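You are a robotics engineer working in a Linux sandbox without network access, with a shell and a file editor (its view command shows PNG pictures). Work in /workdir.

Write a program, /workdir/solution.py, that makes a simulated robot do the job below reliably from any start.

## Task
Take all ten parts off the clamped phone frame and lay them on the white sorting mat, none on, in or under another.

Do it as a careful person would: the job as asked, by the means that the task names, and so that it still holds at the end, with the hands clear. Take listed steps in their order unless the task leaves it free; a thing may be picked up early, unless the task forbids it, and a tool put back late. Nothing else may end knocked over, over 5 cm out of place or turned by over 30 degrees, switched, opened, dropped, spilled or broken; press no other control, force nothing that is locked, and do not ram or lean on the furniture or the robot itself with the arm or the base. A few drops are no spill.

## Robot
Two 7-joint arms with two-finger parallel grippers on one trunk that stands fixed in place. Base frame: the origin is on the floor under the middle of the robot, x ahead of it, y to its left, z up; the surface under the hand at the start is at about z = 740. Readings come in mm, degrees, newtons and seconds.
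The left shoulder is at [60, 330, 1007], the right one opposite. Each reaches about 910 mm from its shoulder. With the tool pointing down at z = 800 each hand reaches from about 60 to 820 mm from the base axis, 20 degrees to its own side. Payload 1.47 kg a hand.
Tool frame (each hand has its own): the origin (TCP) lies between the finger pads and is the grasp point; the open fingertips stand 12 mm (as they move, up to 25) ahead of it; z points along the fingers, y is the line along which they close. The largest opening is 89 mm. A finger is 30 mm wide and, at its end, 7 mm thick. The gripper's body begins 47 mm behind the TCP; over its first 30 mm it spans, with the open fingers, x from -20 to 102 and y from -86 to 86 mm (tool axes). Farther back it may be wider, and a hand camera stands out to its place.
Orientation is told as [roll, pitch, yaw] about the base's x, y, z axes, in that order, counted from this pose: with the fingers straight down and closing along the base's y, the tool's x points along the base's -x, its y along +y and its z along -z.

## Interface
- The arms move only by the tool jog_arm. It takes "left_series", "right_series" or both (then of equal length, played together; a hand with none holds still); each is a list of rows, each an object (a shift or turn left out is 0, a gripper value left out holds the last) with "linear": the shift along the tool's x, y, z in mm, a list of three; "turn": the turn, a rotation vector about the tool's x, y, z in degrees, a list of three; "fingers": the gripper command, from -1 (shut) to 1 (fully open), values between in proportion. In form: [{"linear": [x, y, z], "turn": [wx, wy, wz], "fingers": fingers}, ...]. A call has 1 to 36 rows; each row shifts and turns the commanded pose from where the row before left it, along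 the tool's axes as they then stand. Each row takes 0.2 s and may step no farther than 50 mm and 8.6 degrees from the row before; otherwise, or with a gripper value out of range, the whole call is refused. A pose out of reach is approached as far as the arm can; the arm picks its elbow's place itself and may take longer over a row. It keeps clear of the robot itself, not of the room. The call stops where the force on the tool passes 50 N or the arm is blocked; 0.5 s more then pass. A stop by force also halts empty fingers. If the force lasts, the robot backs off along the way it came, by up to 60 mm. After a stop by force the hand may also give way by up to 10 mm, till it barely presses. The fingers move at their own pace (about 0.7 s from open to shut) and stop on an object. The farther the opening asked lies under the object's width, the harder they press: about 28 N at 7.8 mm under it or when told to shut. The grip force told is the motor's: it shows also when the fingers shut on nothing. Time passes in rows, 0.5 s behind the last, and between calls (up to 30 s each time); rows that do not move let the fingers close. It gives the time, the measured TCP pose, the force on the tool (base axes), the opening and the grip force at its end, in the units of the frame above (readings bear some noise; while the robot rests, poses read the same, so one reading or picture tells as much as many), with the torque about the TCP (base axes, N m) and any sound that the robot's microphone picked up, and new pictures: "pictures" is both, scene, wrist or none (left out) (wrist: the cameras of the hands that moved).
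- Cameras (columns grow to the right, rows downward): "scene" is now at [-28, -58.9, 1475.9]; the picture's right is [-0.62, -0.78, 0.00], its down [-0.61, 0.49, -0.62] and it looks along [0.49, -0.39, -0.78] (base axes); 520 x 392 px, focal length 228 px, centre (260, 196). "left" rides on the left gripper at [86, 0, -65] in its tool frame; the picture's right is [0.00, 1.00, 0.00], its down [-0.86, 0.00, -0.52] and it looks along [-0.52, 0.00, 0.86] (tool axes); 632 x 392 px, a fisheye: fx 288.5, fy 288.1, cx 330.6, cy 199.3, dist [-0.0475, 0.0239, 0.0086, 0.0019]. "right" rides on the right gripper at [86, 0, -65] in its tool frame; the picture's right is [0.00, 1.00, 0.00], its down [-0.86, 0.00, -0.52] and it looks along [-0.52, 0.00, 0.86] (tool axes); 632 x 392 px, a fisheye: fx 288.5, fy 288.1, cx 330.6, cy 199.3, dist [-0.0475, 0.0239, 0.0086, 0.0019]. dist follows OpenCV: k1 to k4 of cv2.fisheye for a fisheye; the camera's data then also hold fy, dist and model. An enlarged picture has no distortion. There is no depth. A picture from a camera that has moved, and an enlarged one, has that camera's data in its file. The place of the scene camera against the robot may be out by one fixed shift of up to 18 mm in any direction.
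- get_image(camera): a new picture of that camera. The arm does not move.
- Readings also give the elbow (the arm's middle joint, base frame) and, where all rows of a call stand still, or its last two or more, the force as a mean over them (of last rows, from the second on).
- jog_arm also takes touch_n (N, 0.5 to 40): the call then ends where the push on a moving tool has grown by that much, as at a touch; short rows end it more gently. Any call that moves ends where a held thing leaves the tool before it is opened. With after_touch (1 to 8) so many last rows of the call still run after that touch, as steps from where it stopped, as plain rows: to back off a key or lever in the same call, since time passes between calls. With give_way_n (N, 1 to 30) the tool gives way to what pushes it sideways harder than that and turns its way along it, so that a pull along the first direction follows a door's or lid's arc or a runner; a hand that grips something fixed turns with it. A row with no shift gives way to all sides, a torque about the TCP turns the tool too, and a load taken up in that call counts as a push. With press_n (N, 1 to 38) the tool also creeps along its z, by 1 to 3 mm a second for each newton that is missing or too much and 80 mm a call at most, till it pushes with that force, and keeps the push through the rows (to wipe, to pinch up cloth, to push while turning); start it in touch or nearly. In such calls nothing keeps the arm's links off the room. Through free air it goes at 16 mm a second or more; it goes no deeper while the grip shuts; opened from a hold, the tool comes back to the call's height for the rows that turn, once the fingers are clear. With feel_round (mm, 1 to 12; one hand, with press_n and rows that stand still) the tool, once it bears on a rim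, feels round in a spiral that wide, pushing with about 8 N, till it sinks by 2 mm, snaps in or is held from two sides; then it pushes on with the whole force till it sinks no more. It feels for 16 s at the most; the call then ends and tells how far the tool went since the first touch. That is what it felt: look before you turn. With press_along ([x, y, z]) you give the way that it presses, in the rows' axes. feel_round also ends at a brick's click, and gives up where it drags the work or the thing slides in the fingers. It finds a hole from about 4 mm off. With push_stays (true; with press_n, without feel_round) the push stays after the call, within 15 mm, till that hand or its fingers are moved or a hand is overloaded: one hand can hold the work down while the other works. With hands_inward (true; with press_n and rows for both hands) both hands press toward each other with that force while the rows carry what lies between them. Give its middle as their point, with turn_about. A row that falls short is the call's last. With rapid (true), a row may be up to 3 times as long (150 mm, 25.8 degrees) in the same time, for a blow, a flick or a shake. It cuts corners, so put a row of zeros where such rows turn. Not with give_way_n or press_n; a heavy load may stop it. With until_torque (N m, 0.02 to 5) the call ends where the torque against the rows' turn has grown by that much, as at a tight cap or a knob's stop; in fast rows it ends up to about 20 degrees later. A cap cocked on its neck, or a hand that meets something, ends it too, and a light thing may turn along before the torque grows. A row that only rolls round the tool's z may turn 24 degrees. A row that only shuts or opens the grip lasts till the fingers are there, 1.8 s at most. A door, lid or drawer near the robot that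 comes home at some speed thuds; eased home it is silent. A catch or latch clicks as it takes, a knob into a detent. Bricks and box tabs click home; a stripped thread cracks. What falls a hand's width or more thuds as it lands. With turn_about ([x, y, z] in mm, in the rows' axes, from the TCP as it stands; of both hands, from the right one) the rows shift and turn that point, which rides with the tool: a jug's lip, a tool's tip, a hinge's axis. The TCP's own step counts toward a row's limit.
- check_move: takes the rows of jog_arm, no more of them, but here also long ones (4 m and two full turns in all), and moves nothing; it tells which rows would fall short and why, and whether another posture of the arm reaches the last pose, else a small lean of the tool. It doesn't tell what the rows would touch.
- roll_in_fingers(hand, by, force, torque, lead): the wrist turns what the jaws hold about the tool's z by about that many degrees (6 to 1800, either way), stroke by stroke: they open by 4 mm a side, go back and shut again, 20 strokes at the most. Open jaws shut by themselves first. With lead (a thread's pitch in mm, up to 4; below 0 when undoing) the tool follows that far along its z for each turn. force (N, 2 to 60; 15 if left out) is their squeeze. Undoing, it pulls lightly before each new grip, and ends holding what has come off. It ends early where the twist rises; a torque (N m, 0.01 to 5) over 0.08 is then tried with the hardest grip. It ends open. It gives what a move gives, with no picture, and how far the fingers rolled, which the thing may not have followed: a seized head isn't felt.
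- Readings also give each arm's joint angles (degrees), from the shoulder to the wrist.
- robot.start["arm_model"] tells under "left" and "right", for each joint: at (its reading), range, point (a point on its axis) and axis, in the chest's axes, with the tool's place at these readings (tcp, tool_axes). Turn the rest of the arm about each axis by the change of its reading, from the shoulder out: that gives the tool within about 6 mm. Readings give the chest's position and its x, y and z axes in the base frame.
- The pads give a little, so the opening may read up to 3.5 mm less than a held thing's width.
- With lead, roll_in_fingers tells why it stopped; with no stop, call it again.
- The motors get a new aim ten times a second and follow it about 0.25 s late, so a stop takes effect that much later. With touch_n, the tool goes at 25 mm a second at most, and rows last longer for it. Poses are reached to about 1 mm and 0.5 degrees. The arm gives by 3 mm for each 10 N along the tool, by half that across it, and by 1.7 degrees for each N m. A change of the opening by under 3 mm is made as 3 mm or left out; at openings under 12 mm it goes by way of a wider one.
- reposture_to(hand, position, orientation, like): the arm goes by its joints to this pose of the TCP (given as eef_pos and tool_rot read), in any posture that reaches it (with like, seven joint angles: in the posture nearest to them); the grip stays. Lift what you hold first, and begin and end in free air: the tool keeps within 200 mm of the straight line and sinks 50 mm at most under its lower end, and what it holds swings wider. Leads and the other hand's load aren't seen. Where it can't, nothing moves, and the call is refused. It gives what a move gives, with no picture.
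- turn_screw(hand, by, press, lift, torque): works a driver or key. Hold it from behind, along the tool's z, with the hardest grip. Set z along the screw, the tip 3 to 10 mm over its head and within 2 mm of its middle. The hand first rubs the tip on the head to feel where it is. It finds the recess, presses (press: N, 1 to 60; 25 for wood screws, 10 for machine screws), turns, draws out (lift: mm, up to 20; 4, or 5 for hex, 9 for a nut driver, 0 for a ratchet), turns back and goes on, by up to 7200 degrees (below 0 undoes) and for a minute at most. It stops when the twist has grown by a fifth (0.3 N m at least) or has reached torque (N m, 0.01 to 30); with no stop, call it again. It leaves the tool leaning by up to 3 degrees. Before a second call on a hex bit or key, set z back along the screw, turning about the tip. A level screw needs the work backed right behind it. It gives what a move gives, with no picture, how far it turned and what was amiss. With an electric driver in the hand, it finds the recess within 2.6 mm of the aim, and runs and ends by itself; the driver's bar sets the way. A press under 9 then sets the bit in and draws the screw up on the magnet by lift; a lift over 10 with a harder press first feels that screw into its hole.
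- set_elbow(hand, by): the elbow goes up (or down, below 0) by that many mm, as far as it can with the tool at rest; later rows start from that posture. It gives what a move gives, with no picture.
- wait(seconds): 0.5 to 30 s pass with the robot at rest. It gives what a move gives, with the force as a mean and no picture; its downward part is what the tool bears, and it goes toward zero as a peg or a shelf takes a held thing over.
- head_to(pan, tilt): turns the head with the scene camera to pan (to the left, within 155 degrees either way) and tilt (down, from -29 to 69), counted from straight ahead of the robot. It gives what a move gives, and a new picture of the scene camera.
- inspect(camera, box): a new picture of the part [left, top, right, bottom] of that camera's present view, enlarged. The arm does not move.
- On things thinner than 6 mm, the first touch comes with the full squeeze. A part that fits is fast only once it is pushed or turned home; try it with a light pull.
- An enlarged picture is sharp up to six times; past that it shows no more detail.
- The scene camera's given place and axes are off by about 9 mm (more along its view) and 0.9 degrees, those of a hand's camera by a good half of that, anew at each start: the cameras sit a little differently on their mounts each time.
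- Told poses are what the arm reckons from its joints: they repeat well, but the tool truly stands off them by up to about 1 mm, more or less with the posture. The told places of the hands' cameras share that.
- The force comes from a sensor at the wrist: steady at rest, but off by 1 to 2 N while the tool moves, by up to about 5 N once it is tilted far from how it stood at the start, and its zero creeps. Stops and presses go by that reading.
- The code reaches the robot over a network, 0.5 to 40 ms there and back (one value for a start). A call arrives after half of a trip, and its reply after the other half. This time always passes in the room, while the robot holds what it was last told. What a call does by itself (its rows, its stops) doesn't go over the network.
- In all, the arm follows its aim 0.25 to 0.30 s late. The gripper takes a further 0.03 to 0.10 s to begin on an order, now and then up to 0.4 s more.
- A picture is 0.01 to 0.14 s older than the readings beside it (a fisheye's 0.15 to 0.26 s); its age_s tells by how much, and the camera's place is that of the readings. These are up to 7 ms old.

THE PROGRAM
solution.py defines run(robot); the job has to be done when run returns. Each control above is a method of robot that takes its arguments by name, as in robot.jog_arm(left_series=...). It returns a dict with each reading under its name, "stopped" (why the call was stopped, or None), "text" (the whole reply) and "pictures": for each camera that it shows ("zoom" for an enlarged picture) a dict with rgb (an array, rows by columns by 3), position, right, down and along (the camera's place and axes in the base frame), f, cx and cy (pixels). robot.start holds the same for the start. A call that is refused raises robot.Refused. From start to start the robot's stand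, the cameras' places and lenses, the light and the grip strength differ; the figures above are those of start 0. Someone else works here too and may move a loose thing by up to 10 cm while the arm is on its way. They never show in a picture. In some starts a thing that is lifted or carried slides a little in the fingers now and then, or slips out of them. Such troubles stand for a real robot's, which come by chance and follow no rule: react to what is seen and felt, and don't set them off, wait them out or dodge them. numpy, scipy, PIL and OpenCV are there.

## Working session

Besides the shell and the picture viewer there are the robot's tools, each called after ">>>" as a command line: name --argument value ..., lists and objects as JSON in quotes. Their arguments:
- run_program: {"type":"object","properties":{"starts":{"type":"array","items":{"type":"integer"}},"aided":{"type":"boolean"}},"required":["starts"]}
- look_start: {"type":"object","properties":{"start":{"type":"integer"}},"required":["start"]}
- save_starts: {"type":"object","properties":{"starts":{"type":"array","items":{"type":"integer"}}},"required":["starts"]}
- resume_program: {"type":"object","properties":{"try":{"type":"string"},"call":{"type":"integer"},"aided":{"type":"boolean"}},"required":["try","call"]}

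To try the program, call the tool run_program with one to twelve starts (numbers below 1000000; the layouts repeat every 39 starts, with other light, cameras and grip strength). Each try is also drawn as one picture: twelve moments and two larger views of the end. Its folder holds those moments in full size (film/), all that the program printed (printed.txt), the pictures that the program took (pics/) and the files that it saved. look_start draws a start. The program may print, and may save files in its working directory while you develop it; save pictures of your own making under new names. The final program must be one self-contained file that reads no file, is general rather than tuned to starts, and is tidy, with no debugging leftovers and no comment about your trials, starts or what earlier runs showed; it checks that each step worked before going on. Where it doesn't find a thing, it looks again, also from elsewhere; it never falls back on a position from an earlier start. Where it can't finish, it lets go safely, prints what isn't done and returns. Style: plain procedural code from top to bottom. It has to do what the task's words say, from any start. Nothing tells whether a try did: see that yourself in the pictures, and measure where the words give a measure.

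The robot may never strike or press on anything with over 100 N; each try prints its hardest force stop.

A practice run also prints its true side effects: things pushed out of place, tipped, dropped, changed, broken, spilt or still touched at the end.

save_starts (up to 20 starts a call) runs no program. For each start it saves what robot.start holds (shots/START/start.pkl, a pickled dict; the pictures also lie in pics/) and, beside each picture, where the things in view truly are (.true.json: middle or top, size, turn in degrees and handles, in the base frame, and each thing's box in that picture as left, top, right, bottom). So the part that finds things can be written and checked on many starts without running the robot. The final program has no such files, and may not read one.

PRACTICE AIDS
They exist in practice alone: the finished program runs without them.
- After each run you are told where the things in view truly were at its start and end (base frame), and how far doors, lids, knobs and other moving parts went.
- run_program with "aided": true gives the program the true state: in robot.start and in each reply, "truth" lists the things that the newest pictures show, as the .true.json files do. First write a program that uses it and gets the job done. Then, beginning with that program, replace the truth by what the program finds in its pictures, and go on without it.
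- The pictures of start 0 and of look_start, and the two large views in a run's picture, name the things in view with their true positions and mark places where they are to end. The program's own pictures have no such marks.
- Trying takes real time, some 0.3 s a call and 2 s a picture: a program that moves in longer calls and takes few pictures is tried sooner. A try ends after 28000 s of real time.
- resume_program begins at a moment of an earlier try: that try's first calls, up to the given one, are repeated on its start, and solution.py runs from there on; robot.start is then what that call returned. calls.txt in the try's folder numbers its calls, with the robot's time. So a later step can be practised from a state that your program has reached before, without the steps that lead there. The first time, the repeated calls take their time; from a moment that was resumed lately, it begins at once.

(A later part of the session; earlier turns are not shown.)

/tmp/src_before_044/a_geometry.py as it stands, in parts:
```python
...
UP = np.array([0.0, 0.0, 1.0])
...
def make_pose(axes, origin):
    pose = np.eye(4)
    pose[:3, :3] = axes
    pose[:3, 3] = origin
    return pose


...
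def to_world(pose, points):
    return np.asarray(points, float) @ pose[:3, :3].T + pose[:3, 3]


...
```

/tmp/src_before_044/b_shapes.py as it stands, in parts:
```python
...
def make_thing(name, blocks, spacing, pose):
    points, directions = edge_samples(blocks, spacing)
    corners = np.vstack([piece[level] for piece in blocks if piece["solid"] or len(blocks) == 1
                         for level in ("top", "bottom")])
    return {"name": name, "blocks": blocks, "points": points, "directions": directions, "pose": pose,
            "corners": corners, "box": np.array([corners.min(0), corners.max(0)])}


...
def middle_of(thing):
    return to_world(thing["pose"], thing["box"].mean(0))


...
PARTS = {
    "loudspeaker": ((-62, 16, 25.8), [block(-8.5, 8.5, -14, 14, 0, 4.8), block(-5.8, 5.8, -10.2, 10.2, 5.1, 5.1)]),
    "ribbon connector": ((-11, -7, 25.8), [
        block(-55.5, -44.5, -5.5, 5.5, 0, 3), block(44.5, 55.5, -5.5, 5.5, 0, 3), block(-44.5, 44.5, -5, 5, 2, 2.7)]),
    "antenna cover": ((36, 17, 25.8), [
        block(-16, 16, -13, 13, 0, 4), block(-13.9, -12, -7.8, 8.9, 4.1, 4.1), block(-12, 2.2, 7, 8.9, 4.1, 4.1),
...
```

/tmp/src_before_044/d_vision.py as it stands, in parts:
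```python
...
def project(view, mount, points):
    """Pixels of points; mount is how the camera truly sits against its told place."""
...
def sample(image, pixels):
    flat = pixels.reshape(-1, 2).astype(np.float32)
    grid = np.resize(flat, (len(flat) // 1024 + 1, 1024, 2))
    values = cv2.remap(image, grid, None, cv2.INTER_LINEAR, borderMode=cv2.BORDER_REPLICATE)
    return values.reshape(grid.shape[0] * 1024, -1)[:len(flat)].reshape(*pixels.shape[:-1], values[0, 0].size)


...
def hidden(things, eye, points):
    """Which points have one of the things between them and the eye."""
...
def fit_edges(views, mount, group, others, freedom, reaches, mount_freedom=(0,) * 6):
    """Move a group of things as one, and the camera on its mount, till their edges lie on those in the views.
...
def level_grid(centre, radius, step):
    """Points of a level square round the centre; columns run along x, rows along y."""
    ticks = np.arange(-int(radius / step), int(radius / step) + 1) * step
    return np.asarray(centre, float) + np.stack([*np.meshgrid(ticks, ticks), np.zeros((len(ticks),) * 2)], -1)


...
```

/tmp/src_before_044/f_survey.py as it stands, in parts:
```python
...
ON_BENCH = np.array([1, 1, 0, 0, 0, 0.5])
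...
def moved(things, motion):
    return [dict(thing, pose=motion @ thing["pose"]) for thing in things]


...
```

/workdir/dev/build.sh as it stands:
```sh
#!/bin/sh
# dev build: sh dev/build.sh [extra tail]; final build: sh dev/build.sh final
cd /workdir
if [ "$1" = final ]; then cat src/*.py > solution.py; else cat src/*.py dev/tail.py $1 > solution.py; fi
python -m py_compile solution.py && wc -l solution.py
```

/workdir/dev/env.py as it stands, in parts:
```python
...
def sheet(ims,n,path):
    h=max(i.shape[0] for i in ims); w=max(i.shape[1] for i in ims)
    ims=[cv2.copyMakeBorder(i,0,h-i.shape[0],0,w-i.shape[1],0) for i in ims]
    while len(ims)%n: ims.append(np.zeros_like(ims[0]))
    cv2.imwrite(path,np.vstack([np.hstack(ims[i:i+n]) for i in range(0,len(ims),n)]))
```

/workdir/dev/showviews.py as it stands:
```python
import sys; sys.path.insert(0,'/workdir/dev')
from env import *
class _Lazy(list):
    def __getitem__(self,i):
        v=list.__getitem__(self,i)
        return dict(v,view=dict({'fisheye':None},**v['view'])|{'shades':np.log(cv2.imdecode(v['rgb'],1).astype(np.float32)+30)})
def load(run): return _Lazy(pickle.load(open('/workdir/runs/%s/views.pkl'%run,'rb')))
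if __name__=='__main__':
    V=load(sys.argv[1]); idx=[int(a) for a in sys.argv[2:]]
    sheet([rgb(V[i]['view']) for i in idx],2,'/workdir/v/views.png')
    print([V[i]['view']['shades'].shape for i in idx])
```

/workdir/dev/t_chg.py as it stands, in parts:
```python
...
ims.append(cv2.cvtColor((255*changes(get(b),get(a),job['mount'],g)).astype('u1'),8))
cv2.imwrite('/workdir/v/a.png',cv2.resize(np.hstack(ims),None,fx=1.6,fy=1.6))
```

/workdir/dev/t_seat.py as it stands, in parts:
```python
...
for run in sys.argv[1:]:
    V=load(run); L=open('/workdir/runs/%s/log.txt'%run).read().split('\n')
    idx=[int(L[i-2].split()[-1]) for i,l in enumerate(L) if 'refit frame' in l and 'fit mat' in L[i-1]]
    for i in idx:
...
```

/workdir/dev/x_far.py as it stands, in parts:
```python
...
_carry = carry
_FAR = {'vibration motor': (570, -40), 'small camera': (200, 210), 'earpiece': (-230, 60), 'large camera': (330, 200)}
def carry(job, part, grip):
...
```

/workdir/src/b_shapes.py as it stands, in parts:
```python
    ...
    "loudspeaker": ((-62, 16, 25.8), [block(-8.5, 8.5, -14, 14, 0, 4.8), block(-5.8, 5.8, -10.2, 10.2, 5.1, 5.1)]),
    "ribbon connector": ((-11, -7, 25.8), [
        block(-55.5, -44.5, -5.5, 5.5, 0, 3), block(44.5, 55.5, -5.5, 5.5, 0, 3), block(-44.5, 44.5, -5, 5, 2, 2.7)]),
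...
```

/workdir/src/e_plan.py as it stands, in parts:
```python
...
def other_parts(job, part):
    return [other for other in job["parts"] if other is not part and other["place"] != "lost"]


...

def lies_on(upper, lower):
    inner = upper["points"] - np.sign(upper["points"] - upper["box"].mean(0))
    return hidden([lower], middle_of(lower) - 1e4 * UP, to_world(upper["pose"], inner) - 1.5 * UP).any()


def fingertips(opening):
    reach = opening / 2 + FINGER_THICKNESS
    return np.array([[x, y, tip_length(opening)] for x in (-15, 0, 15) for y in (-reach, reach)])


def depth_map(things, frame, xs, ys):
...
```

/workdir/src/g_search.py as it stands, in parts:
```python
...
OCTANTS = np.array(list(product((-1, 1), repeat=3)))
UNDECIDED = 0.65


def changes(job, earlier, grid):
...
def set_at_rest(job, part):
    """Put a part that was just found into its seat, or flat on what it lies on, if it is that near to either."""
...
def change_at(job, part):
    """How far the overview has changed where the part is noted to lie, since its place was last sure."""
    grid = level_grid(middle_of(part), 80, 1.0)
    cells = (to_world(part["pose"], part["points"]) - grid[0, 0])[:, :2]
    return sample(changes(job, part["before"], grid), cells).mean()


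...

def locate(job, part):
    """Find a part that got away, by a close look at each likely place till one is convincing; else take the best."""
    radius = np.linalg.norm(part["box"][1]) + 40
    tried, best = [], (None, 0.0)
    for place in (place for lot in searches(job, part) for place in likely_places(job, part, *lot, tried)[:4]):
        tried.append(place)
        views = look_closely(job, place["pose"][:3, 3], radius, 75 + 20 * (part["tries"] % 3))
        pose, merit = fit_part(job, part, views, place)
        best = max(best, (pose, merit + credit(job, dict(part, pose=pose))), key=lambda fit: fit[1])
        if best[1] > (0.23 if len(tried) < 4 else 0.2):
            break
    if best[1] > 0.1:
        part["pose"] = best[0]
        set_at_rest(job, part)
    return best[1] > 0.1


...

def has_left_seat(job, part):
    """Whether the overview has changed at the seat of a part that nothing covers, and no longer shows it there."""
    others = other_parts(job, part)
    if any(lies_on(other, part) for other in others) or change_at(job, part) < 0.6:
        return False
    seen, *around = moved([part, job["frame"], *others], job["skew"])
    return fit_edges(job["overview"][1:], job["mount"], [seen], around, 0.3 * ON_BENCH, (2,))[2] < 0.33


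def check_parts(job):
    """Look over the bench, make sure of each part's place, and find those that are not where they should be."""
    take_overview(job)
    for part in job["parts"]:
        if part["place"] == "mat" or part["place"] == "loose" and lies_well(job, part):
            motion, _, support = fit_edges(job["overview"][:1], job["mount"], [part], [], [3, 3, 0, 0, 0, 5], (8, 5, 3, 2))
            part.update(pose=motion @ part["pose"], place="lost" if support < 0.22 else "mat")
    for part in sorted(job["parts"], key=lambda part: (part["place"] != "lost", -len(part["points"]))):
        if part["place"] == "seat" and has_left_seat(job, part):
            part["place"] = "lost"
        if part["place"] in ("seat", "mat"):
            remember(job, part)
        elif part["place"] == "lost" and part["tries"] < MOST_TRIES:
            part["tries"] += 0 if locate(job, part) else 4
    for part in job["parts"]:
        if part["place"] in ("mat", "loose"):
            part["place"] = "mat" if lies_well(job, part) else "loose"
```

```bash
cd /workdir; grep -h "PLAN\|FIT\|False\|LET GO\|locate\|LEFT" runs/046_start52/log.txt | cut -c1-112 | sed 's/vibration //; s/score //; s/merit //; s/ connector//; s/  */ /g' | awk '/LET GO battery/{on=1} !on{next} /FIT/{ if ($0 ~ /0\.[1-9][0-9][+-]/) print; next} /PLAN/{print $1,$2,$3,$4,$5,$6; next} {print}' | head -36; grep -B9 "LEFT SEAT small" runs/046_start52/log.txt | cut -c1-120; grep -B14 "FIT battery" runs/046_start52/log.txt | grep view
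```

```text
 346 LET GO battery u 74
 375 FIT battery 0.42 0.23+0.12 at [61.4 -4.8 30.8] up [0.02 0.04 1. ] yaw -20 v 36
 375 locate battery True
 375 LEFT SEAT small camera
 394 FIT small camera 0.24 -0.10-0.04 at [106.7 -1.5 20.2] up [ 1. 0.01 -0.03] yaw 158 v 39
 788 locate small camera True
 788 LEFT SEAT earpiece
 1179 locate earpiece True
1185 PLAN motor seat m3.5 ov3.9
 1205 LET GO motor u 324
 1226 FIT motor 0.53 0.34+0.12 at [307.3 -46.5 2.4] up [ 0.04 -0. 1. ] yaw -106 v 
 1226 locate motor True
1230 PLAN small camera loose m6.4
 1240 take_hold small camera False
 1609 locate small camera True
1613 PLAN small camera loose m6.5
 1622 take_hold small camera False
 2022 locate small camera True
2026 PLAN battery loose m6.2 ov5.0
2058 PLAN main board seat m4.0
 2076 LET GO main board u 116
 2108 FIT main board 0.22 0.22+0.12 at [112.1 -32.4 15. ] up [-0.44 -0. 0.9 ] yaw -1 v 423
 2108 locate main board True
2109 PLAN main board loose m5.4
2145 PLAN large camera seat m5.8
 2164 LET GO large camera u 243
 2187 FIT large camera 0.34 0.17+0.12 at [ 221.2 -109.1 7. ] up [-1. 0.02 0.09] yaw 47 v 43
 2187 locate large camera True
2190 PLAN small camera loose m6.4
 2200 take_hold small camera False
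 2235 FIT small camera 0.25 0.21+0.06 at [ 67.3 -20.9 24.8] up [-0.01 0. 1. ] yaw -178 v 441
 2235 locate small camera True
2239 PLAN small camera seat m4.6
 2259 LET GO small camera u 278
 2283 FIT small camera 0.33 0.22+0.12 at [264.4 -44.4 2.9] up [0. 0.01 1. ] yaw 71 v 447
 2283 locate small camera True
  364    jog t313 n13 o88.9 tcp [ 60.83  -7.22 118.9 ] miss [ 0.04 -0.22  0.9 ] low 106.4 w88.8 g0 F [0.1, 0.5, 0.1] q [
  366    view 36
  368    jog t318 n13 o88.9 tcp [ 61.25  -6.94 117.7 ] miss [-0.16 -0.31 -0.3 ] low 105.3 w88.8 g0 F [0.1, 0.2, -0.2] q 
  370    view 37
  372    jog t322 n13 o88.9 tcp [ 60.47  -6.58 118.1 ] miss [-0.56 -0.23  0.1 ] low 105.5 w88.8 g0 F [0.3, 0.2, -0.2] q 
  374    view 38
  375   FIT battery score 0.42 merit 0.23+0.12 at [61.4 -4.8 30.8] up [0.02 0.04 1.  ] yaw -20 v 36
  375   locate battery True
  375    fit small camera 1 d [0. 0. 0.] [0. 0. 0.] mount [-1.37 -0.35  3.47] [0.27 0.16 0.32] s0.00
  375 LEFT SEAT small camera
  351    view 34
  354    view 35
  366    view 36
  370    view 37
  374    view 38
```

```bash
cd /workdir && python - <<'E'
p='src/e_plan.py'; s=open(p).read()
a=s.index('def lies_on('); b=s.index('def fingertips(')
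s=s[:a]+'''def lies_on(upper, lower):
    """Whether one part overlaps another from above, by more than a millimetre."""
    for part, other, way in ((upper, lower, -UP), (lower, upper, UP)):
        inner = to_world(part["pose"], part["points"] - np.sign(part["points"] - part["box"].mean(0)))
        if hidden([other], middle_of(other) + 1e4 * way, inner + 1.5 * way).any():
            return True
    return False


'''+s[b:]
open(p,'w').write(s)
p='src/g_search.py'; s=open(p).read()
a=s.index('def has_left_seat('); b=s.index('def check_parts(')
s=s[:a]+'''def has_left_seat(job, part):
    """Whether the overview has changed at a seat that is in plain sight, and no longer shows the part there."""
    view = job["overview"][1]
    seated, *others = moved([part, *other_parts(job, part)], job["skew"])
    covered = hidden(others, view["camera"][:3, 3], to_world(seated["pose"], seated["points"])).mean()
    support = fit_edges([view], job["mount"], [seated], [job["frame"], *others], 0.3 * ON_BENCH, (2,))[2]
    return covered < 0.3 and support < 0.33 and change_at(job, part) > 0.6


'''+s[b:]
s=s.replace('''has_left_seat(job, part):
            part["place"] = "lost"
''','''has_left_seat(job, part):
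            locate(job, part, CONVINCING)
''')
s=s.replace('part["tries"] += 0 if locate(job, part) else 4','part["tries"] += 0 if locate(job, part, PLAUSIBLE) else 4')
s=s.replace('''UNDECIDED = 0.65
''','''UNDECIDED = 0.65
PLAUSIBLE, CONVINCING = 0.1, 0.2
''')
s=s.replace('''def locate(job, part):
    """Find a part that got away, by a close look at each likely place till one is convincing; else take the best."""''','''def locate(job, part, least):
    """Look closely at each likely place till a fit is convincing; note the best one if it has the least merit asked."""''')
s=s.replace('''        if best[1] > (0.23 if len(tried) < 4 else 0.2):
            break
    if best[1] > 0.1:
        part["pose"] = best[0]
        set_at_rest(job, part)
    return best[1] > 0.1
''','''        if best[1] > CONVINCING + 0.03 * (len(tried) < 4):
            break
    if best[1] > least:
        part["pose"] = best[0]
        set_at_rest(job, part)
    return best[1] > least
''')
open(p,'w').write(s)
E
python - <<'E'
import sys; sys.path.insert(0,'/workdir/dev')
from showviews import *
# nominal stacking relations
P=[make_thing(n,b,1.5,make_pose(np.eye(3),s)) for n,(s,b) in PARTS.items()]
print([(a['name'][:5],b['name'][:5]) for a in P for b in P if a is not b and lies_on(a,b)])
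# seat check on recorded overviews: (run, mat view, frame view, earlier pair)
def check(run,now,before):
    V=load(run); job=dict(V[now+2]['job']); job['overview']=[V[now]['view'],V[now+1]['view']]
    if len(sys.argv)<9: job['parts']=[dict(p,before=[V[before]['view'],V[before+1]['view']]) for p in V[now+5]['job']['parts']]
    print(run,[(p['name'][:5],bool(has_left_seat(job,p))) for p in job['parts'] if p['place']=='seat'])
check('045_start43',112,109)
V=load('046_start52'); job=dict(V[39]['job']); job['overview']=[V[34]['view'],V[35]['view']]
job['parts']=[dict(p,before=[V[31]['view'],V[32]['view']],place='seat' if p['place']=='lost' else p['place']) for p in job['parts']]
print([(p['name'][:5],bool(has_left_seat(job,p))) for p in job['parts'] if p['place']=='seat'])
print([(a['name'][:5],b['name'][:5]) for a in job['parts'] for b in job['parts'] if a is not b and lies_on(a,b)])
E
cat dev/x_move.py; sh dev/build.sh dev/x_drop.py
```

```text
[('louds', 'charg'), ('ribbo', 'batte'), ('ribbo', 'main '), ('ribbo', 'charg'), ('anten', 'main ')]
045_start43 [('ribbo', True), ('batte', False), ('main ', False), ('charg', False), ('large', False), ('small', False), ('earpi', False)]
[('main ', False), ('charg', False), ('vibra', False), ('large', False), ('small', False), ('earpi', False)]
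[('batte', 'main '), ('batte', 'large'), ('batte', 'small'), ('batte', 'earpi')]


# ---- dev: falsify what the program believes, as if things had been moved while the arm was on its way
_transfer = transfer
def transfer(job, part, grip):
    n = job['n'] = job.get('n', 0) + 1
    P = job['frame']['pose']; A = P[:3, :3]
    if n == 2:
        shift_frame(job, nudge([*(A @ [-50, 60, 0]), 0, 0, 15], P[:3, 3])); job['lookouts'][1] = to_world(job['frame']['pose'], [0, 0, 20]); _log('MOVED frame')
    if n == 5:
        m = nudge([*(A @ [-10, 80, 0]), 0, 0, 10], job['mat']['pose'][:3, 3])
        for t in [job['mat']] + [p for p in job['parts'] if p['place'] == 'mat']: t['pose'] = m @ t['pose']
        grip['spot'] = m @ grip['spot']; job['lookouts'][0] = job['mat']['pose'][:3, 3]; _log('MOVED mat')
    if n == 9:
        p = job['parts'][2]; p['pose'] = shifted(p['pose'], A @ [-40, 70, 0]); p['was'] = middle_of(p); _log('MOVED', p['name'])
    _transfer(job, part, grip)
1460 solution.py
```

>>> run_program --starts '[52,56,50,53]' --aided true

```text
start 52: the program ran to its end; ended at 780 s after 458 calls; force stops 0; side effects: none; picture: runs/047_start52/film.png
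truly, at the start (base frame, mm): white sorting mat top [788.0, -202.0, 740.0], turned 135.0 degrees; blue charging board middle [547.0, 69.0, 764.0], turned -45.0 degrees; vibration motor middle [523.0, 45.0, 764.0], turned -45.0 degrees; green main board middle [612.0, -5.0, 764.0], turned -45.0 degrees; earpiece middle [634.0, -27.0, 764.0], turned -45.0 degrees; large camera module middle [649.0, -11.0, 765.0], turned -45.0 degrees; black pouch battery middle [574.0, 33.0, 764.0], turned -45.0 degrees; orange ribbon connector middle [573.0, 23.0, 768.0], turned -45.0 degrees; loudspeaker module middle [554.0, 76.0, 768.0], turned -45.0 degrees; antenna cover middle [624.0, 7.0, 768.0], turned -45.0 degrees; clamped phone frame middle [586.0, 20.0, 755.0], turned -45.0 degrees; blue work board middle [583.0, 17.0, 743.0], turned -45.0 degrees
truly, at the end (base frame, mm): white sorting mat top [788.0, -202.0, 740.0], turned 135.0 degrees; blue charging board middle [837.0, -196.0, 741.0], turned -44.0 degrees; vibration motor middle [690.0, -161.0, 742.0], turned -129.0 degrees; green main board middle [781.0, -162.0, 741.0], turned 46.0 degrees; earpiece middle [759.0, -93.0, 742.0], turned -45.0 degrees; small camera module middle [718.0, -178.0, 743.0], turned 45.0 degrees; large camera module middle [668.0, -217.0, 744.0], turned 135.0 degrees; black pouch battery middle [793.0, -262.0, 743.0], turned 45.0 degrees; orange ribbon connector middle [753.0, -302.0, 745.0], turned -45.0 degrees; loudspeaker module middle [722.0, -222.0, 742.0], turned -109.0 degrees; antenna cover middle [702.0, -127.0, 742.0], turned -138.0 degrees; clamped phone frame middle [583.0, 18.0, 755.0], turned -46.0 degrees; blue work board middle [583.0, 17.0, 743.0], turned -45.0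 degrees
All ten parts lie apart on the mat.
TRUE 10 seen; off: []
locate:louds+ locate:ribbo+ locate:anten+ locate:batte+ locate:main + locate:vibra+ locate:large+ locate:small+ locate:earpi+ locate:charg+ 745s

start 56: the program ran to its end; ended at 813 s after 489 calls; force stops 0; side effects: none; picture: runs/047_start56/film.png
truly, at the start (base frame, mm): white sorting mat top [823.0, -167.0, 740.0], turned 135.0 degrees; blue charging board middle [583.0, 105.0, 764.0], turned -45.0 degrees; green main board middle [647.0, 30.0, 764.0], turned -45.0 degrees; large camera module middle [684.0, 24.0, 765.0], turned -45.0 degrees; black pouch battery middle [610.0, 68.0, 764.0], turned -45.0 degrees; orange ribbon connector middle [609.0, 59.0, 768.0], turned -45.0 degrees; loudspeaker module middle [589.0, 111.0, 768.0], turned -45.0 degrees; antenna cover middle [659.0, 42.0, 768.0], turned -45.0 degrees; clamped phone frame middle [622.0, 56.0, 755.0], turned -45.0 degrees; blue work board middle [618.0, 52.0, 743.0], turned -45.0 degrees
truly, at the end (base frame, mm): white sorting mat top [823.0, -167.0, 740.0], turned 135.0 degrees; blue charging board middle [858.0, -130.0, 741.0], turned 0.0 degrees; vibration motor middle [768.0, -244.0, 745.0], turned -168.0 degrees; green main board middle [806.0, -69.0, 741.0], turned 45.0 degrees; earpiece middle [705.0, -194.0, 742.0], turned 45.0 degrees; small camera module middle [696.0, -126.0, 743.0], turned -137.0 degrees; large camera module middle [829.0, -306.0, 744.0], turned 0.0 degrees; black pouch battery middle [851.0, -215.0, 743.0], turned 0.0 degrees; orange ribbon connector middle [767.0, -144.0, 742.0], turned 12.0 degrees; loudspeaker module middle [796.0, -272.0, 742.0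], turned 45.0 degrees; antenna cover middle [762.0, -201.0, 742.0], turned 27.0 degrees; clamped phone frame middle [619.0, 54.0, 755.0], turned -44.0 degrees; blue work board middle [618.0, 52.0, 743.0], turned -45.0 degrees
All ten parts lie apart on the mat.
TRUE 10 seen; off: []
locate:louds+ locate:ribbo+ locate:anten+ locate:batte+ locate:main + locate:vibra+ locate:large+ locate:small+ locate:earpi+ locate:charg+ 769s

start 50: the program ran to its end; ended at 1360 s after 788 calls; force stops 0; side effects: none; picture: runs/047_start50/film.png
truly, at the start (base frame, mm): white sorting mat top [823.0, -238.0, 740.0], turned 135.0 degrees; blue charging board middle [583.0, 34.0, 764.0], turned -45.0 degrees; vibration motor middle [559.0, 10.0, 764.0], turned -45.0 degrees; green main board middle [647.0, -40.0, 764.0], turned -45.0 degrees; earpiece middle [669.0, -62.0, 764.0], turned -45.0 degrees; small camera module middle [654.0, -77.0, 765.0], turned -45.0 degrees; large camera module middle [684.0, -47.0, 765.0], turned -45.0 degrees; black pouch battery middle [610.0, -3.0, 764.0], turned -45.0 degrees; orange ribbon connector middle [609.0, -12.0, 768.0], turned -45.0 degrees; loudspeaker module middle [589.0, 40.0, 768.0], turned -45.0 degrees; antenna cover middle [659.0, -28.0, 768.0], turned -45.0 degrees; clamped phone frame middle [622.0, -15.0, 755.0], turned -45.0 degrees; blue work board middle [618.0, -18.0, 743.0], turned -45.0 degrees
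truly, at the end (base frame, mm): 
All ten parts lie apart on the mat.
no truth
locate:louds+ locate:ribbo+ locate:anten+ locate:batte+ locate:main + locate:vibra+ locate:large+ locate:small+ locate:earpi+ locate:charg+ lower_fingers:main  locate:main + 1193s

start 53: the program ran to its end; ended at 789 s after 470 calls; force stops 0; side effects: none; picture: runs/047_start53/film.png
truly, at the start (base frame, mm): white sorting mat top [858.0, -132.0, 740.0], turned 135.0 degrees; blue charging board middle [618.0, 140.0, 764.0], turned -45.0 degrees; vibration motor middle [594.0, 116.0, 764.0], turned -45.0 degrees; green main board middle [682.0, 66.0, 764.0], turned -45.0 degrees; large camera module middle [720.0, 59.0, 765.0], turned -45.0 degrees; black pouch battery middle [645.0, 103.0, 764.0], turned -45.0 degrees; orange ribbon connector middle [644.0, 94.0, 768.0], turned -45.0 degrees; loudspeaker module middle [624.0, 146.0, 768.0], turned -45.0 degrees; antenna cover middle [694.0, 78.0, 768.0], turned -45.0 degrees; clamped phone frame middle [657.0, 91.0, 755.0], turned -45.0 degrees; blue work board middle [653.0, 88.0, 743.0], turned -45.0 degrees
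truly, at the end (base frame, mm): 
All ten parts lie apart on the mat.
no truth
locate:louds+ locate:ribbo+ locate:anten+ locate:vibra+ locate:large+ locate:small+ locate:earpi+ locate:batte+ locate:main + locate:small+ locate:charg+ 743s
```

```bash
cd /workdir; cat > dev/lastmat.py <<'E'
import sys; sys.path.insert(0,'/workdir/dev')
from showviews import *
ims=[]
for run in sys.argv[1:]:
    V=load(run); L=open('/workdir/runs/%s/log.txt'%run).read().split('\n')
    i=[int(L[k-2].split()[-1]) for k,l in enumerate(L) if 'refit frame' in l and 'fit mat' in L[k-1]][-1]-1
    v=V[i]; j=v['job']; g=to_world(j['mat']['pose'],level_grid([0,0,2],150,0.85))
    im=np.clip(np.exp(sample(v['view']['shades'],project(v['view'],j['mount'],g)))-30,0,255)[::-1,:,::-1].astype('u1').copy()
    cv2.putText(im,run,(5,14),0,0.5,(0,0,255),1); ims.append(im); del V
sheet(ims,3,'/workdir/v/a.png')
E
python dev/lastmat.py 045_start45 045_start47 046_start43 046_start56 047_start50 047_start53
```

```text
(no output)
```

View /workdir/v/a.png

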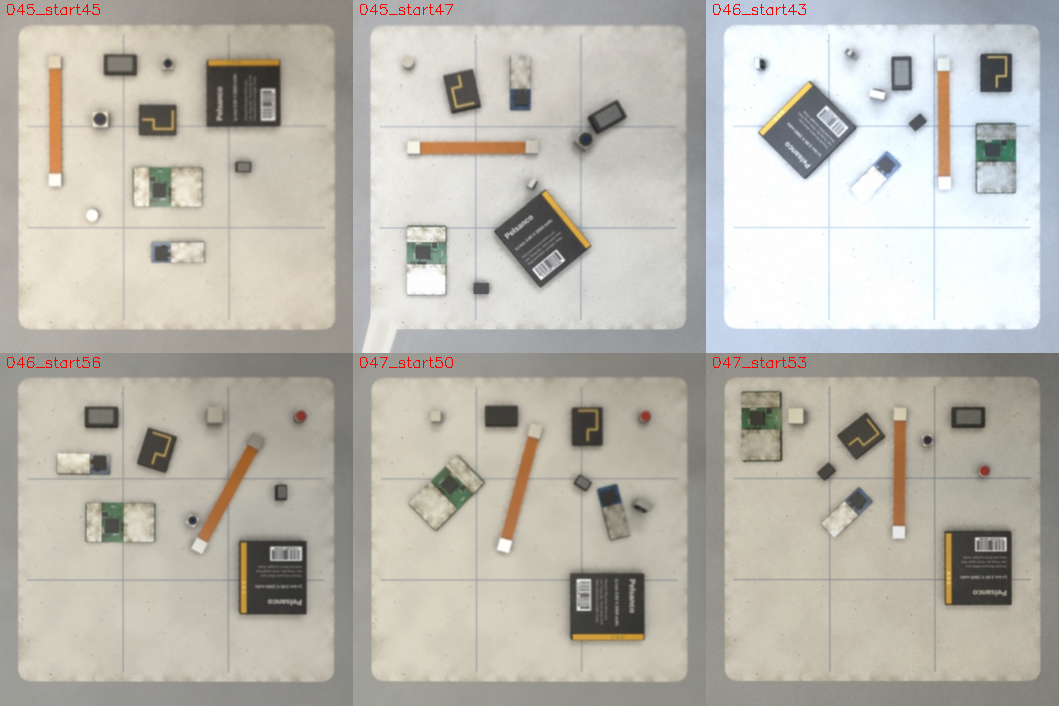

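```bash
cd /workdir && sh dev/build.sh dev/x_move.py
```

```text
1452 solution.py
```

>>> run_program --starts '[54,57]' --aided true

```text
start 54: the program ran to its end; ended at 618 s after 363 calls; force stops 0; side effects: none; picture: runs/048_start54/film.png
truly, at the start (base frame, mm): white sorting mat top [464.0, -600.0, 740.0], turned 90.0 degrees; blue charging board middle [486.0, -238.0, 764.0], turned -90.0 degrees; vibration motor middle [452.0, -238.0, 764.0], turned -90.0 degrees; green main board middle [479.0, -336.0, 764.0], turned -90.0 degrees; earpiece middle [479.0, -367.0, 764.0], turned -90.0 degrees; small camera module middle [458.0, -367.0, 765.0], turned -90.0 degrees; large camera module middle [501.0, -367.0, 765.0], turned -90.0 degrees; black pouch battery middle [479.0, -283.0, 764.0], turned -90.0 degrees; orange ribbon connector middle [472.0, -289.0, 768.0], turned -90.0 degrees; loudspeaker module middle [495.0, -238.0, 768.0], turned -90.0 degrees; antenna cover middle [496.0, -336.0, 768.0], turned -90.0 degrees; clamped phone frame middle [479.0, -300.0, 755.0], turned -90.0 degrees; blue work board middle [474.0, -300.0, 743.0], turned -90.0 degrees
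truly, at the end (base frame, mm): white sorting mat top [464.0, -600.0, 740.0], turned 90.0 degrees; blue charging board middle [505.0, -574.0, 741.0], turned -90.0 degrees; vibration motor middle [465.0, -661.0, 742.0], turned -90.0 degrees; green main board middle [393.0, -621.0, 741.0], turned -90.0 degrees; earpiece middle [561.0, -572.0, 742.0], turned 90.0 degrees; small camera module middle [369.0, -572.0, 743.0], turned 90.0 degrees; large camera module middle [457.0, -622.0, 744.0], turned 180.0 degrees; black pouch battery middle [537.0, -638.0, 743.0], turned 90.0 degrees; orange ribbon connector middle [513.0, -702.0, 742.0], turned -180.0 degrees; loudspeaker module middle [369.0, -694.0, 742.0], turned 180.0 degrees; antenna cover middle [416.0, -686.0, 742.0], turned 90.0 degrees; clamped phone frame middle [477.0, -300.0, 755.0], turned -90.0 degrees; blue work board middle [474.0, -300.0, 743.0], turned -90.0 degrees
All ten parts lie apart on the mat.
TRUE 10 seen; off: []
aim_at:ribbo locate:ribbo+ locate:anten+ locate:louds+ locate:anten+ 506s

start 57: the program ran to its end; ended at 605 s after 360 calls; force stops 0; side effects: none; picture: runs/048_start57/film.png
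truly, at the start (base frame, mm): white sorting mat top [514.0, -550.0, 740.0], turned 90.0 degrees; blue charging board middle [536.0, -188.0, 764.0], turned -90.0 degrees; vibration motor middle [502.0, -188.0, 764.0], turned -90.0 degrees; green main board middle [529.0, -286.0, 764.0], turned -90.0 degrees; earpiece middle [529.0, -317.0, 764.0], turned -90.0 degrees; small camera module middle [508.0, -317.0, 765.0], turned -90.0 degrees; large camera module middle [551.0, -317.0, 765.0], turned -90.0 degrees; black pouch battery middle [529.0, -233.0, 764.0], turned -90.0 degrees; orange ribbon connector middle [522.0, -239.0, 768.0], turned -90.0 degrees; loudspeaker module middle [545.0, -188.0, 768.0], turned -90.0 degrees; antenna cover middle [546.0, -286.0, 768.0], turned -90.0 degrees; clamped phone frame middle [529.0, -250.0, 755.0], turned -90.0 degrees; blue work board middle [524.0, -250.0, 743.0], turned -90.0 degrees
truly, at the end (base frame, mm): white sorting mat top [514.0, -550.0, 740.0], turned 90.0 degrees; blue charging board middle [554.0, -526.0, 741.0], turned -91.0 degrees; vibration motor middle [513.0, -614.0, 742.0], turned -90.0 degrees; green main board middle [442.0, -573.0, 741.0], turned -90.0 degrees; earpiece middle [610.0, -524.0, 742.0], turned 90.0 degrees; small camera module middle [419.0, -525.0, 743.0], turned 90.0 degrees; large camera module middle [506.0, -573.0, 744.0], turned 180.0 degrees; black pouch battery middle [586.0, -590.0, 743.0], turned 90.0 degrees; orange ribbon connector middle [562.0, -654.0, 742.0], turned -180.0 degrees; loudspeaker module middle [418.0, -645.0, 742.0], turned -180.0 degrees; antenna cover middle [466.0, -637.0, 742.0], turned 90.0 degrees; clamped phone frame middle [525.0, -251.0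, 755.0], turned -92.0 degrees; blue work board middle [524.0, -250.0, 743.0], turned -90.0 degrees
All ten parts lie apart on the mat.
TRUE 10 seen; off: []
aim_at:ribbo locate:ribbo+ locate:anten+ locate:louds+ locate:anten+ 502s
```

```bash
cd /workdir; sh dev/build.sh
```

```text
1436 solution.py
```

>>> run_program --starts '[9,20,41,60,61,64,65,66]' --aided true

```text
start 9: the program ran to its end; ended at 399 s after 258 calls; force stops 0; side effects: none; picture: runs/049_start9/film.png
truly, at the start (base frame, mm): white sorting mat top [788.0, -61.0, 740.0], turned 135.0 degrees; blue charging board middle [547.0, 211.0, 764.0], turned -45.0 degrees; vibration motor middle [523.0, 187.0, 764.0], turned -45.0 degrees; green main board middle [612.0, 136.0, 764.0], turned -45.0 degrees; earpiece middle [634.0, 115.0, 764.0], turned -45.0 degrees; small camera module middle [619.0, 100.0, 765.0], turned -45.0 degrees; large camera module middle [649.0, 130.0, 765.0], turned -45.0 degrees; black pouch battery middle [574.0, 174.0, 764.0], turned -45.0 degrees; orange ribbon connector middle [573.0, 165.0, 768.0], turned -45.0 degrees; loudspeaker module middle [554.0, 217.0, 768.0], turned -45.0 degrees; antenna cover middle [624.0, 148.0, 768.0], turned -45.0 degrees; clamped phone frame middle [586.0, 162.0, 755.0], turned -45.0 degrees; blue work board middle [583.0, 158.0, 743.0], turned -45.0 degrees
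truly, at the end (base frame, mm): white sorting mat top [788.0, -61.0, 740.0], turned 135.0 degrees; blue charging board middle [764.0, 64.0, 741.0], turned -45.0 degrees; vibration motor middle [742.0, -27.0, 742.0], turned -45.0 degrees; green main board middle [793.0, -44.0, 741.0], turned -45.0 degrees; earpiece middle [747.0, 13.0, 742.0], turned -45.0 degrees; small camera module middle [685.0, -37.0, 743.0], turned 45.0 degrees; large camera module middle [657.0, -66.0, 744.0], turned -45.0 degrees; black pouch battery middle [719.0, -94.0, 743.0], turned -135.0 degrees; orange ribbon connector middle [781.0, -121.0, 742.0], turned 45.0 degrees; loudspeaker module middle [783.0, -178.0, 742.0], turned -45.0 degrees; antenna cover middle [827.0, -145.0, 742.0], turned -45.0 degrees; clamped phone frame middle [583.0, 159.0, 755.0], turned -46.0 degrees; blue work board middle [583.0, 158.0, 743.0], turned -45.0 degrees
All ten parts lie apart on the mat.
TRUE 10 seen; off: []
 418s

start 20: the program ran to its end; ended at 422 s after 252 calls; force stops 0; side effects: none; picture: runs/049_start20/film.png
truly, at the start (base frame, mm): white sorting mat top [414.0, -550.0, 740.0], turned 90.0 degrees; blue charging board middle [436.0, -188.0, 764.0], turned -90.0 degrees; vibration motor middle [402.0, -188.0, 764.0], turned -90.0 degrees; green main board middle [429.0, -286.0, 764.0], turned -90.0 degrees; earpiece middle [429.0, -317.0, 764.0], turned -90.0 degrees; small camera module middle [408.0, -317.0, 765.0], turned -90.0 degrees; large camera module middle [451.0, -317.0, 765.0], turned -90.0 degrees; black pouch battery middle [429.0, -233.0, 764.0], turned -90.0 degrees; orange ribbon connector middle [422.0, -239.0, 768.0], turned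 -90.0 degrees; loudspeaker module middle [445.0, -188.0, 768.0], turned -90.0 degrees; antenna cover middle [446.0, -286.0, 768.0], turned -90.0 degrees; clamped phone frame middle [429.0, -250.0, 755.0], turned -90.0 degrees; blue work board middle [424.0, -250.0, 743.0], turned -90.0 degrees
truly, at the end (base frame, mm): white sorting mat top [414.0, -550.0, 740.0], turned 90.0 degrees; blue charging board middle [374.0, -533.0, 741.0], turned -90.0 degrees; vibration motor middle [406.0, -613.0, 742.0], turned -90.0 degrees; green main board middle [342.0, -589.0, 741.0], turned -90.0 degrees; earpiece middle [377.0, -490.0, 744.0], turned -172.0 degrees; small camera module middle [317.0, -542.0, 743.0], turned 90.0 degrees; large camera module middle [406.0, -573.0, 744.0], turned -180.0 degrees; black pouch battery middle [486.0, -589.0, 743.0], turned 90.0 degrees; orange ribbon connector middle [463.0, -653.0, 742.0], turned 180.0 degrees; loudspeaker module middle [317.0, -645.0, 742.0], turned -180.0 degrees; antenna cover middle [365.0, -644.0, 742.0], turned 180.0 degrees; clamped phone frame middle [428.0, -250.0, 755.0], turned -90.0 degrees; blue work board middle [424.0, -250.0, 743.0], turned -90.0 degrees
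All ten parts lie apart on the mat.
TRUE 10 seen; off: []
carry:earpi locate:earpi+ 435s

start 41: the program ran to its end; ended at 1569 s after 922 calls; force stops 0; side effects: none; picture: runs/049_start41/film.png
truly, at the start (base frame, mm): white sorting mat top [858.0, -202.0, 740.0], turned 135.0 degrees; blue charging board middle [618.0, 69.0, 764.0], turned -45.0 degrees; vibration motor middle [594.0, 45.0, 764.0], turned -45.0 degrees; green main board middle [682.0, -5.0, 764.0], turned -45.0 degrees; earpiece middle [704.0, -27.0, 764.0], turned -45.0 degrees; small camera module middle [689.0, -42.0, 765.0], turned -45.0 degrees; large camera module middle [720.0, -11.0, 765.0], turned -45.0 degrees; black pouch battery middle [645.0, 33.0, 764.0], turned -45.0 degrees; orange ribbon connector middle [644.0, 23.0, 768.0], turned -45.0 degrees; loudspeaker module middle [624.0, 76.0, 768.0], turned -45.0 degrees; antenna cover middle [694.0, 7.0, 768.0], turned -45.0 degrees; clamped phone frame middle [657.0, 20.0, 755.0], turned -45.0 degrees; blue work board middle [653.0, 17.0, 743.0], turned -45.0 degrees
truly, at the end (base frame, mm): 
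Not laid on the mat: vibration motor
no truth
take_hold:vibra locate:vibra+ carry:vibra locate:vibra+ take_hold:vibra locate:vibra+ slide slide slide slide slide 1217s

start 60: the program ran to its end; ended at 431 s after 257 calls; force stops 0; side effects: none; picture: runs/049_start60/film.png
truly, at the start (base frame, mm): white sorting mat top [823.0, -238.0, 740.0], turned 135.0 degrees; blue charging board middle [583.0, 34.0, 764.0], turned -45.0 degrees; vibration motor middle [559.0, 10.0, 764.0], turned -45.0 degrees; green main board middle [647.0, -40.0, 764.0], turned -45.0 degrees; earpiece middle [669.0, -62.0, 764.0], turned -45.0 degrees; small camera module middle [654.0, -77.0, 765.0], turned -45.0 degrees; large camera module middle [684.0, -47.0, 765.0], turned -45.0 degrees; black pouch battery middle [610.0, -3.0, 764.0], turned -45.0 degrees; orange ribbon connector middle [609.0, -12.0, 768.0], turned -45.0 degrees; loudspeaker module middle [589.0, 40.0, 768.0], turned -45.0 degrees; antenna cover middle [659.0, -28.0, 768.0], turned -45.0 degrees; clamped phone frame middle [622.0, -15.0, 755.0], turned -45.0 degrees; blue work board middle [618.0, -18.0, 743.0], turned -45.0 degrees
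truly, at the end (base frame, mm): white sorting mat top [823.0, -238.0, 740.0], turned 135.0 degrees; blue charging board middle [811.0, -112.0, 741.0], turned -45.0 degrees; vibration motor middle [810.0, -360.0, 742.0], turned -132.0 degrees; green main board middle [749.0, -162.0, 741.0], turned -45.0 degrees; earpiece middle [832.0, -271.0, 742.0], turned 45.0 degrees; small camera module middle [749.0, -253.0, 743.0], turned 45.0 degrees; large camera module middle [743.0, -293.0, 744.0], turned -45.0 degrees; black pouch battery middle [805.0, -209.0, 743.0], turned -135.0 degrees; orange ribbon connector middle [818.0, -309.0, 742.0], turned -45.0 degrees; loudspeaker module middle [777.0, -326.0, 742.0], turned -135.0 degrees; antenna cover middle [701.0, -224.0, 742.0], turned -100.0 degrees; clamped phone frame middle [620.0, -17.0, 755.0], turned -45.0 degrees; blue work board middle [618.0, -18.0, 743.0], turned -45.0 degrees
All ten parts lie apart on the mat.
TRUE 10 seen; off: []
unwind carry:anten locate:anten+ 466s

start 61: the program ran to its end; ended at 2054 s after 1210 calls; force stops 0; side effects: none; picture: runs/049_start61/film.png
truly, at the start (base frame, mm): white sorting mat top [858.0, -202.0, 740.0], turned 135.0 degrees; blue charging board middle [618.0, 69.0, 764.0], turned -45.0 degrees; green main board middle [682.0, -5.0, 764.0], turned -45.0 degrees; large camera module middle [720.0, -11.0, 765.0], turned -45.0 degrees; black pouch battery middle [645.0, 33.0, 764.0], turned -45.0 degrees; orange ribbon connector middle [644.0, 23.0, 768.0], turned -45.0 degrees; loudspeaker module middle [624.0, 76.0, 768.0], turned -45.0 degrees; antenna cover middle [694.0, 7.0, 768.0], turned -45.0 degrees; clamped phone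 frame middle [657.0, 20.0, 755.0], turned -45.0 degrees; blue work board middle [653.0, 17.0, 743.0], turned -45.0 degrees
truly, at the end (base frame, mm): white sorting mat top [858.0, -202.0, 740.0], turned 135.0 degrees; blue charging board middle [807.0, -95.0, 741.0], turned -45.0 degrees; vibration motor middle [835.0, -315.0, 742.0], turned -90.0 degrees; green main board middle [752.0, -197.0, 741.0], turned -44.0 degrees; earpiece middle [892.0, -316.0, 742.0], turned 1.0 degrees; small camera module middle [939.0, -386.0, 743.0], turned -42.0 degrees; large camera module middle [864.0, -286.0, 744.0], turned -90.0 degrees; black pouch battery middle [847.0, -145.0, 743.0], turned 45.0 degrees; orange ribbon connector middle [842.0, -253.0, 742.0], turned 45.0 degrees; loudspeaker module middle [768.0, -246.0, 742.0], turned -135.0 degrees; antenna cover middle [808.0, -207.0, 742.0], turned 45.0 degrees; clamped phone frame middle [655.0, 20.0, 755.0], turned -44.0 degrees; blue work board middle [653.0, 17.0, 743.0], turned -45.0 degrees
Not laid on the mat: small camera
TRUE 10 seen; off: ['small camera module']
carry:main  locate:main + locate:small+ take_hold:small locate:small+ take_hold:small locate:small+ slide slide slide slide slide 1502s

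start 64: the program ran to its end; ended at 462 s after 271 calls; force stops 0; side effects: none; picture: runs/049_start64/film.png
truly, at the start (base frame, mm): white sorting mat top [464.0, -600.0, 740.0], turned 90.0 degrees; blue charging board middle [486.0, -238.0, 764.0], turned -90.0 degrees; vibration motor middle [452.0, -238.0, 764.0], turned -90.0 degrees; green main board middle [479.0, -336.0, 764.0], turned -90.0 degrees; earpiece middle [479.0, -367.0, 764.0], turned -90.0 degrees; small camera module middle [458.0, -367.0, 765.0], turned -90.0 degrees; large camera module middle [501.0, -367.0, 765.0], turned -90.0 degrees; black pouch battery middle [479.0, -283.0, 764.0], turned -90.0 degrees; orange ribbon connector middle [472.0, -289.0, 768.0], turned -90.0 degrees; loudspeaker module middle [495.0, -238.0, 768.0], turned -90.0 degrees; antenna cover middle [496.0, -336.0, 768.0], turned -90.0 degrees; clamped phone frame middle [479.0, -300.0, 755.0], turned -90.0 degrees; blue work board middle [474.0, -300.0, 743.0], turned -90.0 degrees
truly, at the end (base frame, mm): white sorting mat top [464.0, -600.0, 740.0], turned 90.0 degrees; blue charging board middle [506.0, -577.0, 741.0], turned -90.0 degrees; vibration motor middle [465.0, -665.0, 742.0], turned -90.0 degrees; green main board middle [393.0, -625.0, 741.0], turned -90.0 degrees; earpiece middle [560.0, -587.0, 742.0], turned -90.0 degrees; small camera module middle [369.0, -577.0, 743.0], turned 90.0 degrees; large camera module middle [456.0, -625.0, 744.0], turned -180.0 degrees; black pouch battery middle [540.0, -641.0, 743.0], turned 89.0 degrees; orange ribbon connector middle [515.0, -705.0, 742.0], turned 180.0 degrees; loudspeaker module middle [370.0,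 -698.0, 742.0], turned 180.0 degrees; antenna cover middle [417.0, -689.0, 742.0], turned 90.0 degrees; clamped phone frame middle [478.0, -300.0, 755.0], turned -89.0 degrees; blue work board middle [474.0, -300.0, 743.0], turned -90.0 degrees
All ten parts lie apart on the mat.
TRUE 10 seen; off: []
take_hold:batte locate:batte+ 484s

start 65: the program ran to its end; ended at 401 s after 244 calls; force stops 0; side effects: none; picture: runs/049_start65/film.png
truly, at the start (base frame, mm): white sorting mat top [788.0, -132.0, 740.0], turned 135.0 degrees; blue charging board middle [547.0, 140.0, 764.0], turned -45.0 degrees; vibration motor middle [523.0, 116.0, 764.0], turned -45.0 degrees; green main board middle [612.0, 66.0, 764.0], turned -45.0 degrees; earpiece middle [634.0, 44.0, 764.0], turned -45.0 degrees; large camera module middle [649.0, 59.0, 765.0], turned -45.0 degrees; black pouch battery middle [574.0, 103.0, 764.0], turned -45.0 degrees; orange ribbon connector middle [573.0, 94.0, 768.0], turned -45.0 degrees; loudspeaker module middle [554.0, 146.0, 768.0], turned -45.0 degrees; antenna cover middle [624.0, 78.0, 768.0], turned -45.0 degrees; clamped phone frame middle [586.0, 91.0, 755.0], turned -45.0 degrees; blue work board middle [583.0, 88.0, 743.0], turned -45.0 degrees
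truly, at the end (base frame, mm): white sorting mat top [788.0, -132.0, 740.0], turned 135.0 degrees; blue charging board middle [799.0, -74.0, 741.0], turned -45.0 degrees; vibration motor middle [758.0, -114.0, 742.0], turned -45.0 degrees; green main board middle [697.0, -141.0, 741.0], turned -45.0 degrees; earpiece middle [675.0, -96.0, 742.0], turned -45.0 degrees; small camera module middle [646.0, -124.0, 743.0], turned 135.0 degrees; large camera module middle [731.0, -86.0, 744.0], turned -45.0 degrees; black pouch battery middle [799.0, -165.0, 743.0], turned -135.0 degrees; orange ribbon connector middle [843.0, -222.0, 742.0], turned 45.0 degrees; loudspeaker module middle [764.0, -243.0, 742.0], turned -135.0 degrees; antenna cover middle [730.0, -198.0, 742.0], turned -45.0 degrees; clamped phone frame middle [584.0, 90.0, 755.0], turned -44.0 degrees; blue work board middle [583.0, 88.0, 743.0], turned -45.0 degrees
All ten parts lie apart on the mat.
TRUE 10 seen; off: []
 414s

start 66: the program ran to its end; ended at 412 s after 253 calls; force stops 0; side effects: none; picture: runs/049_start66/film.png
truly, at the start (base frame, mm): white sorting mat top [823.0, -167.0, 740.0], turned 135.0 degrees; blue charging board middle [583.0, 105.0, 764.0], turned -45.0 degrees; vibration motor middle [559.0, 81.0, 764.0], turned -45.0 degrees; green main board middle [647.0, 30.0, 764.0], turned -45.0 degrees; earpiece middle [669.0, 8.0, 764.0], turned -45.0 degrees; large camera module middle [684.0, 24.0, 765.0], turned -45.0 degrees; black pouch battery middle [610.0, 68.0, 764.0], turned -45.0 degrees; orange ribbon connector middle [609.0, 59.0, 768.0], turned -45.0 degrees; loudspeaker module middle [589.0, 111.0, 768.0], turned -45.0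 degrees; antenna cover middle [659.0, 42.0, 768.0], turned -45.0 degrees; clamped phone frame middle [622.0, 56.0, 755.0], turned -45.0 degrees; blue work board middle [618.0, 52.0, 743.0], turned -45.0 degrees
truly, at the end (base frame, mm): white sorting mat top [823.0, -167.0, 740.0], turned 135.0 degrees; blue charging board middle [793.0, -57.0, 741.0], turned -45.0 degrees; vibration motor middle [829.0, -306.0, 742.0], turned -100.0 degrees; green main board middle [726.0, -126.0, 741.0], turned -45.0 degrees; earpiece middle [810.0, -98.0, 742.0], turned 45.0 degrees; small camera module middle [852.0, -284.0, 743.0], turned 45.0 degrees; large camera module middle [681.0, -171.0, 744.0], turned -135.0 degrees; black pouch battery middle [800.0, -165.0, 743.0], turned 45.0 degrees; orange ribbon connector middle [840.0, -250.0, 742.0], turned 45.0 degrees; loudspeaker module middle [767.0, -244.0, 742.0], turned -135.0 degrees; antenna cover middle [732.0, -199.0, 742.0], turned -45.0 degrees; clamped phone frame middle [620.0, 55.0, 755.0], turned -45.0 degrees; blue work board middle [618.0, 52.0, 743.0], turned -45.0 degrees
All ten parts lie apart on the mat.
TRUE 10 seen; off: []
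 424s
```

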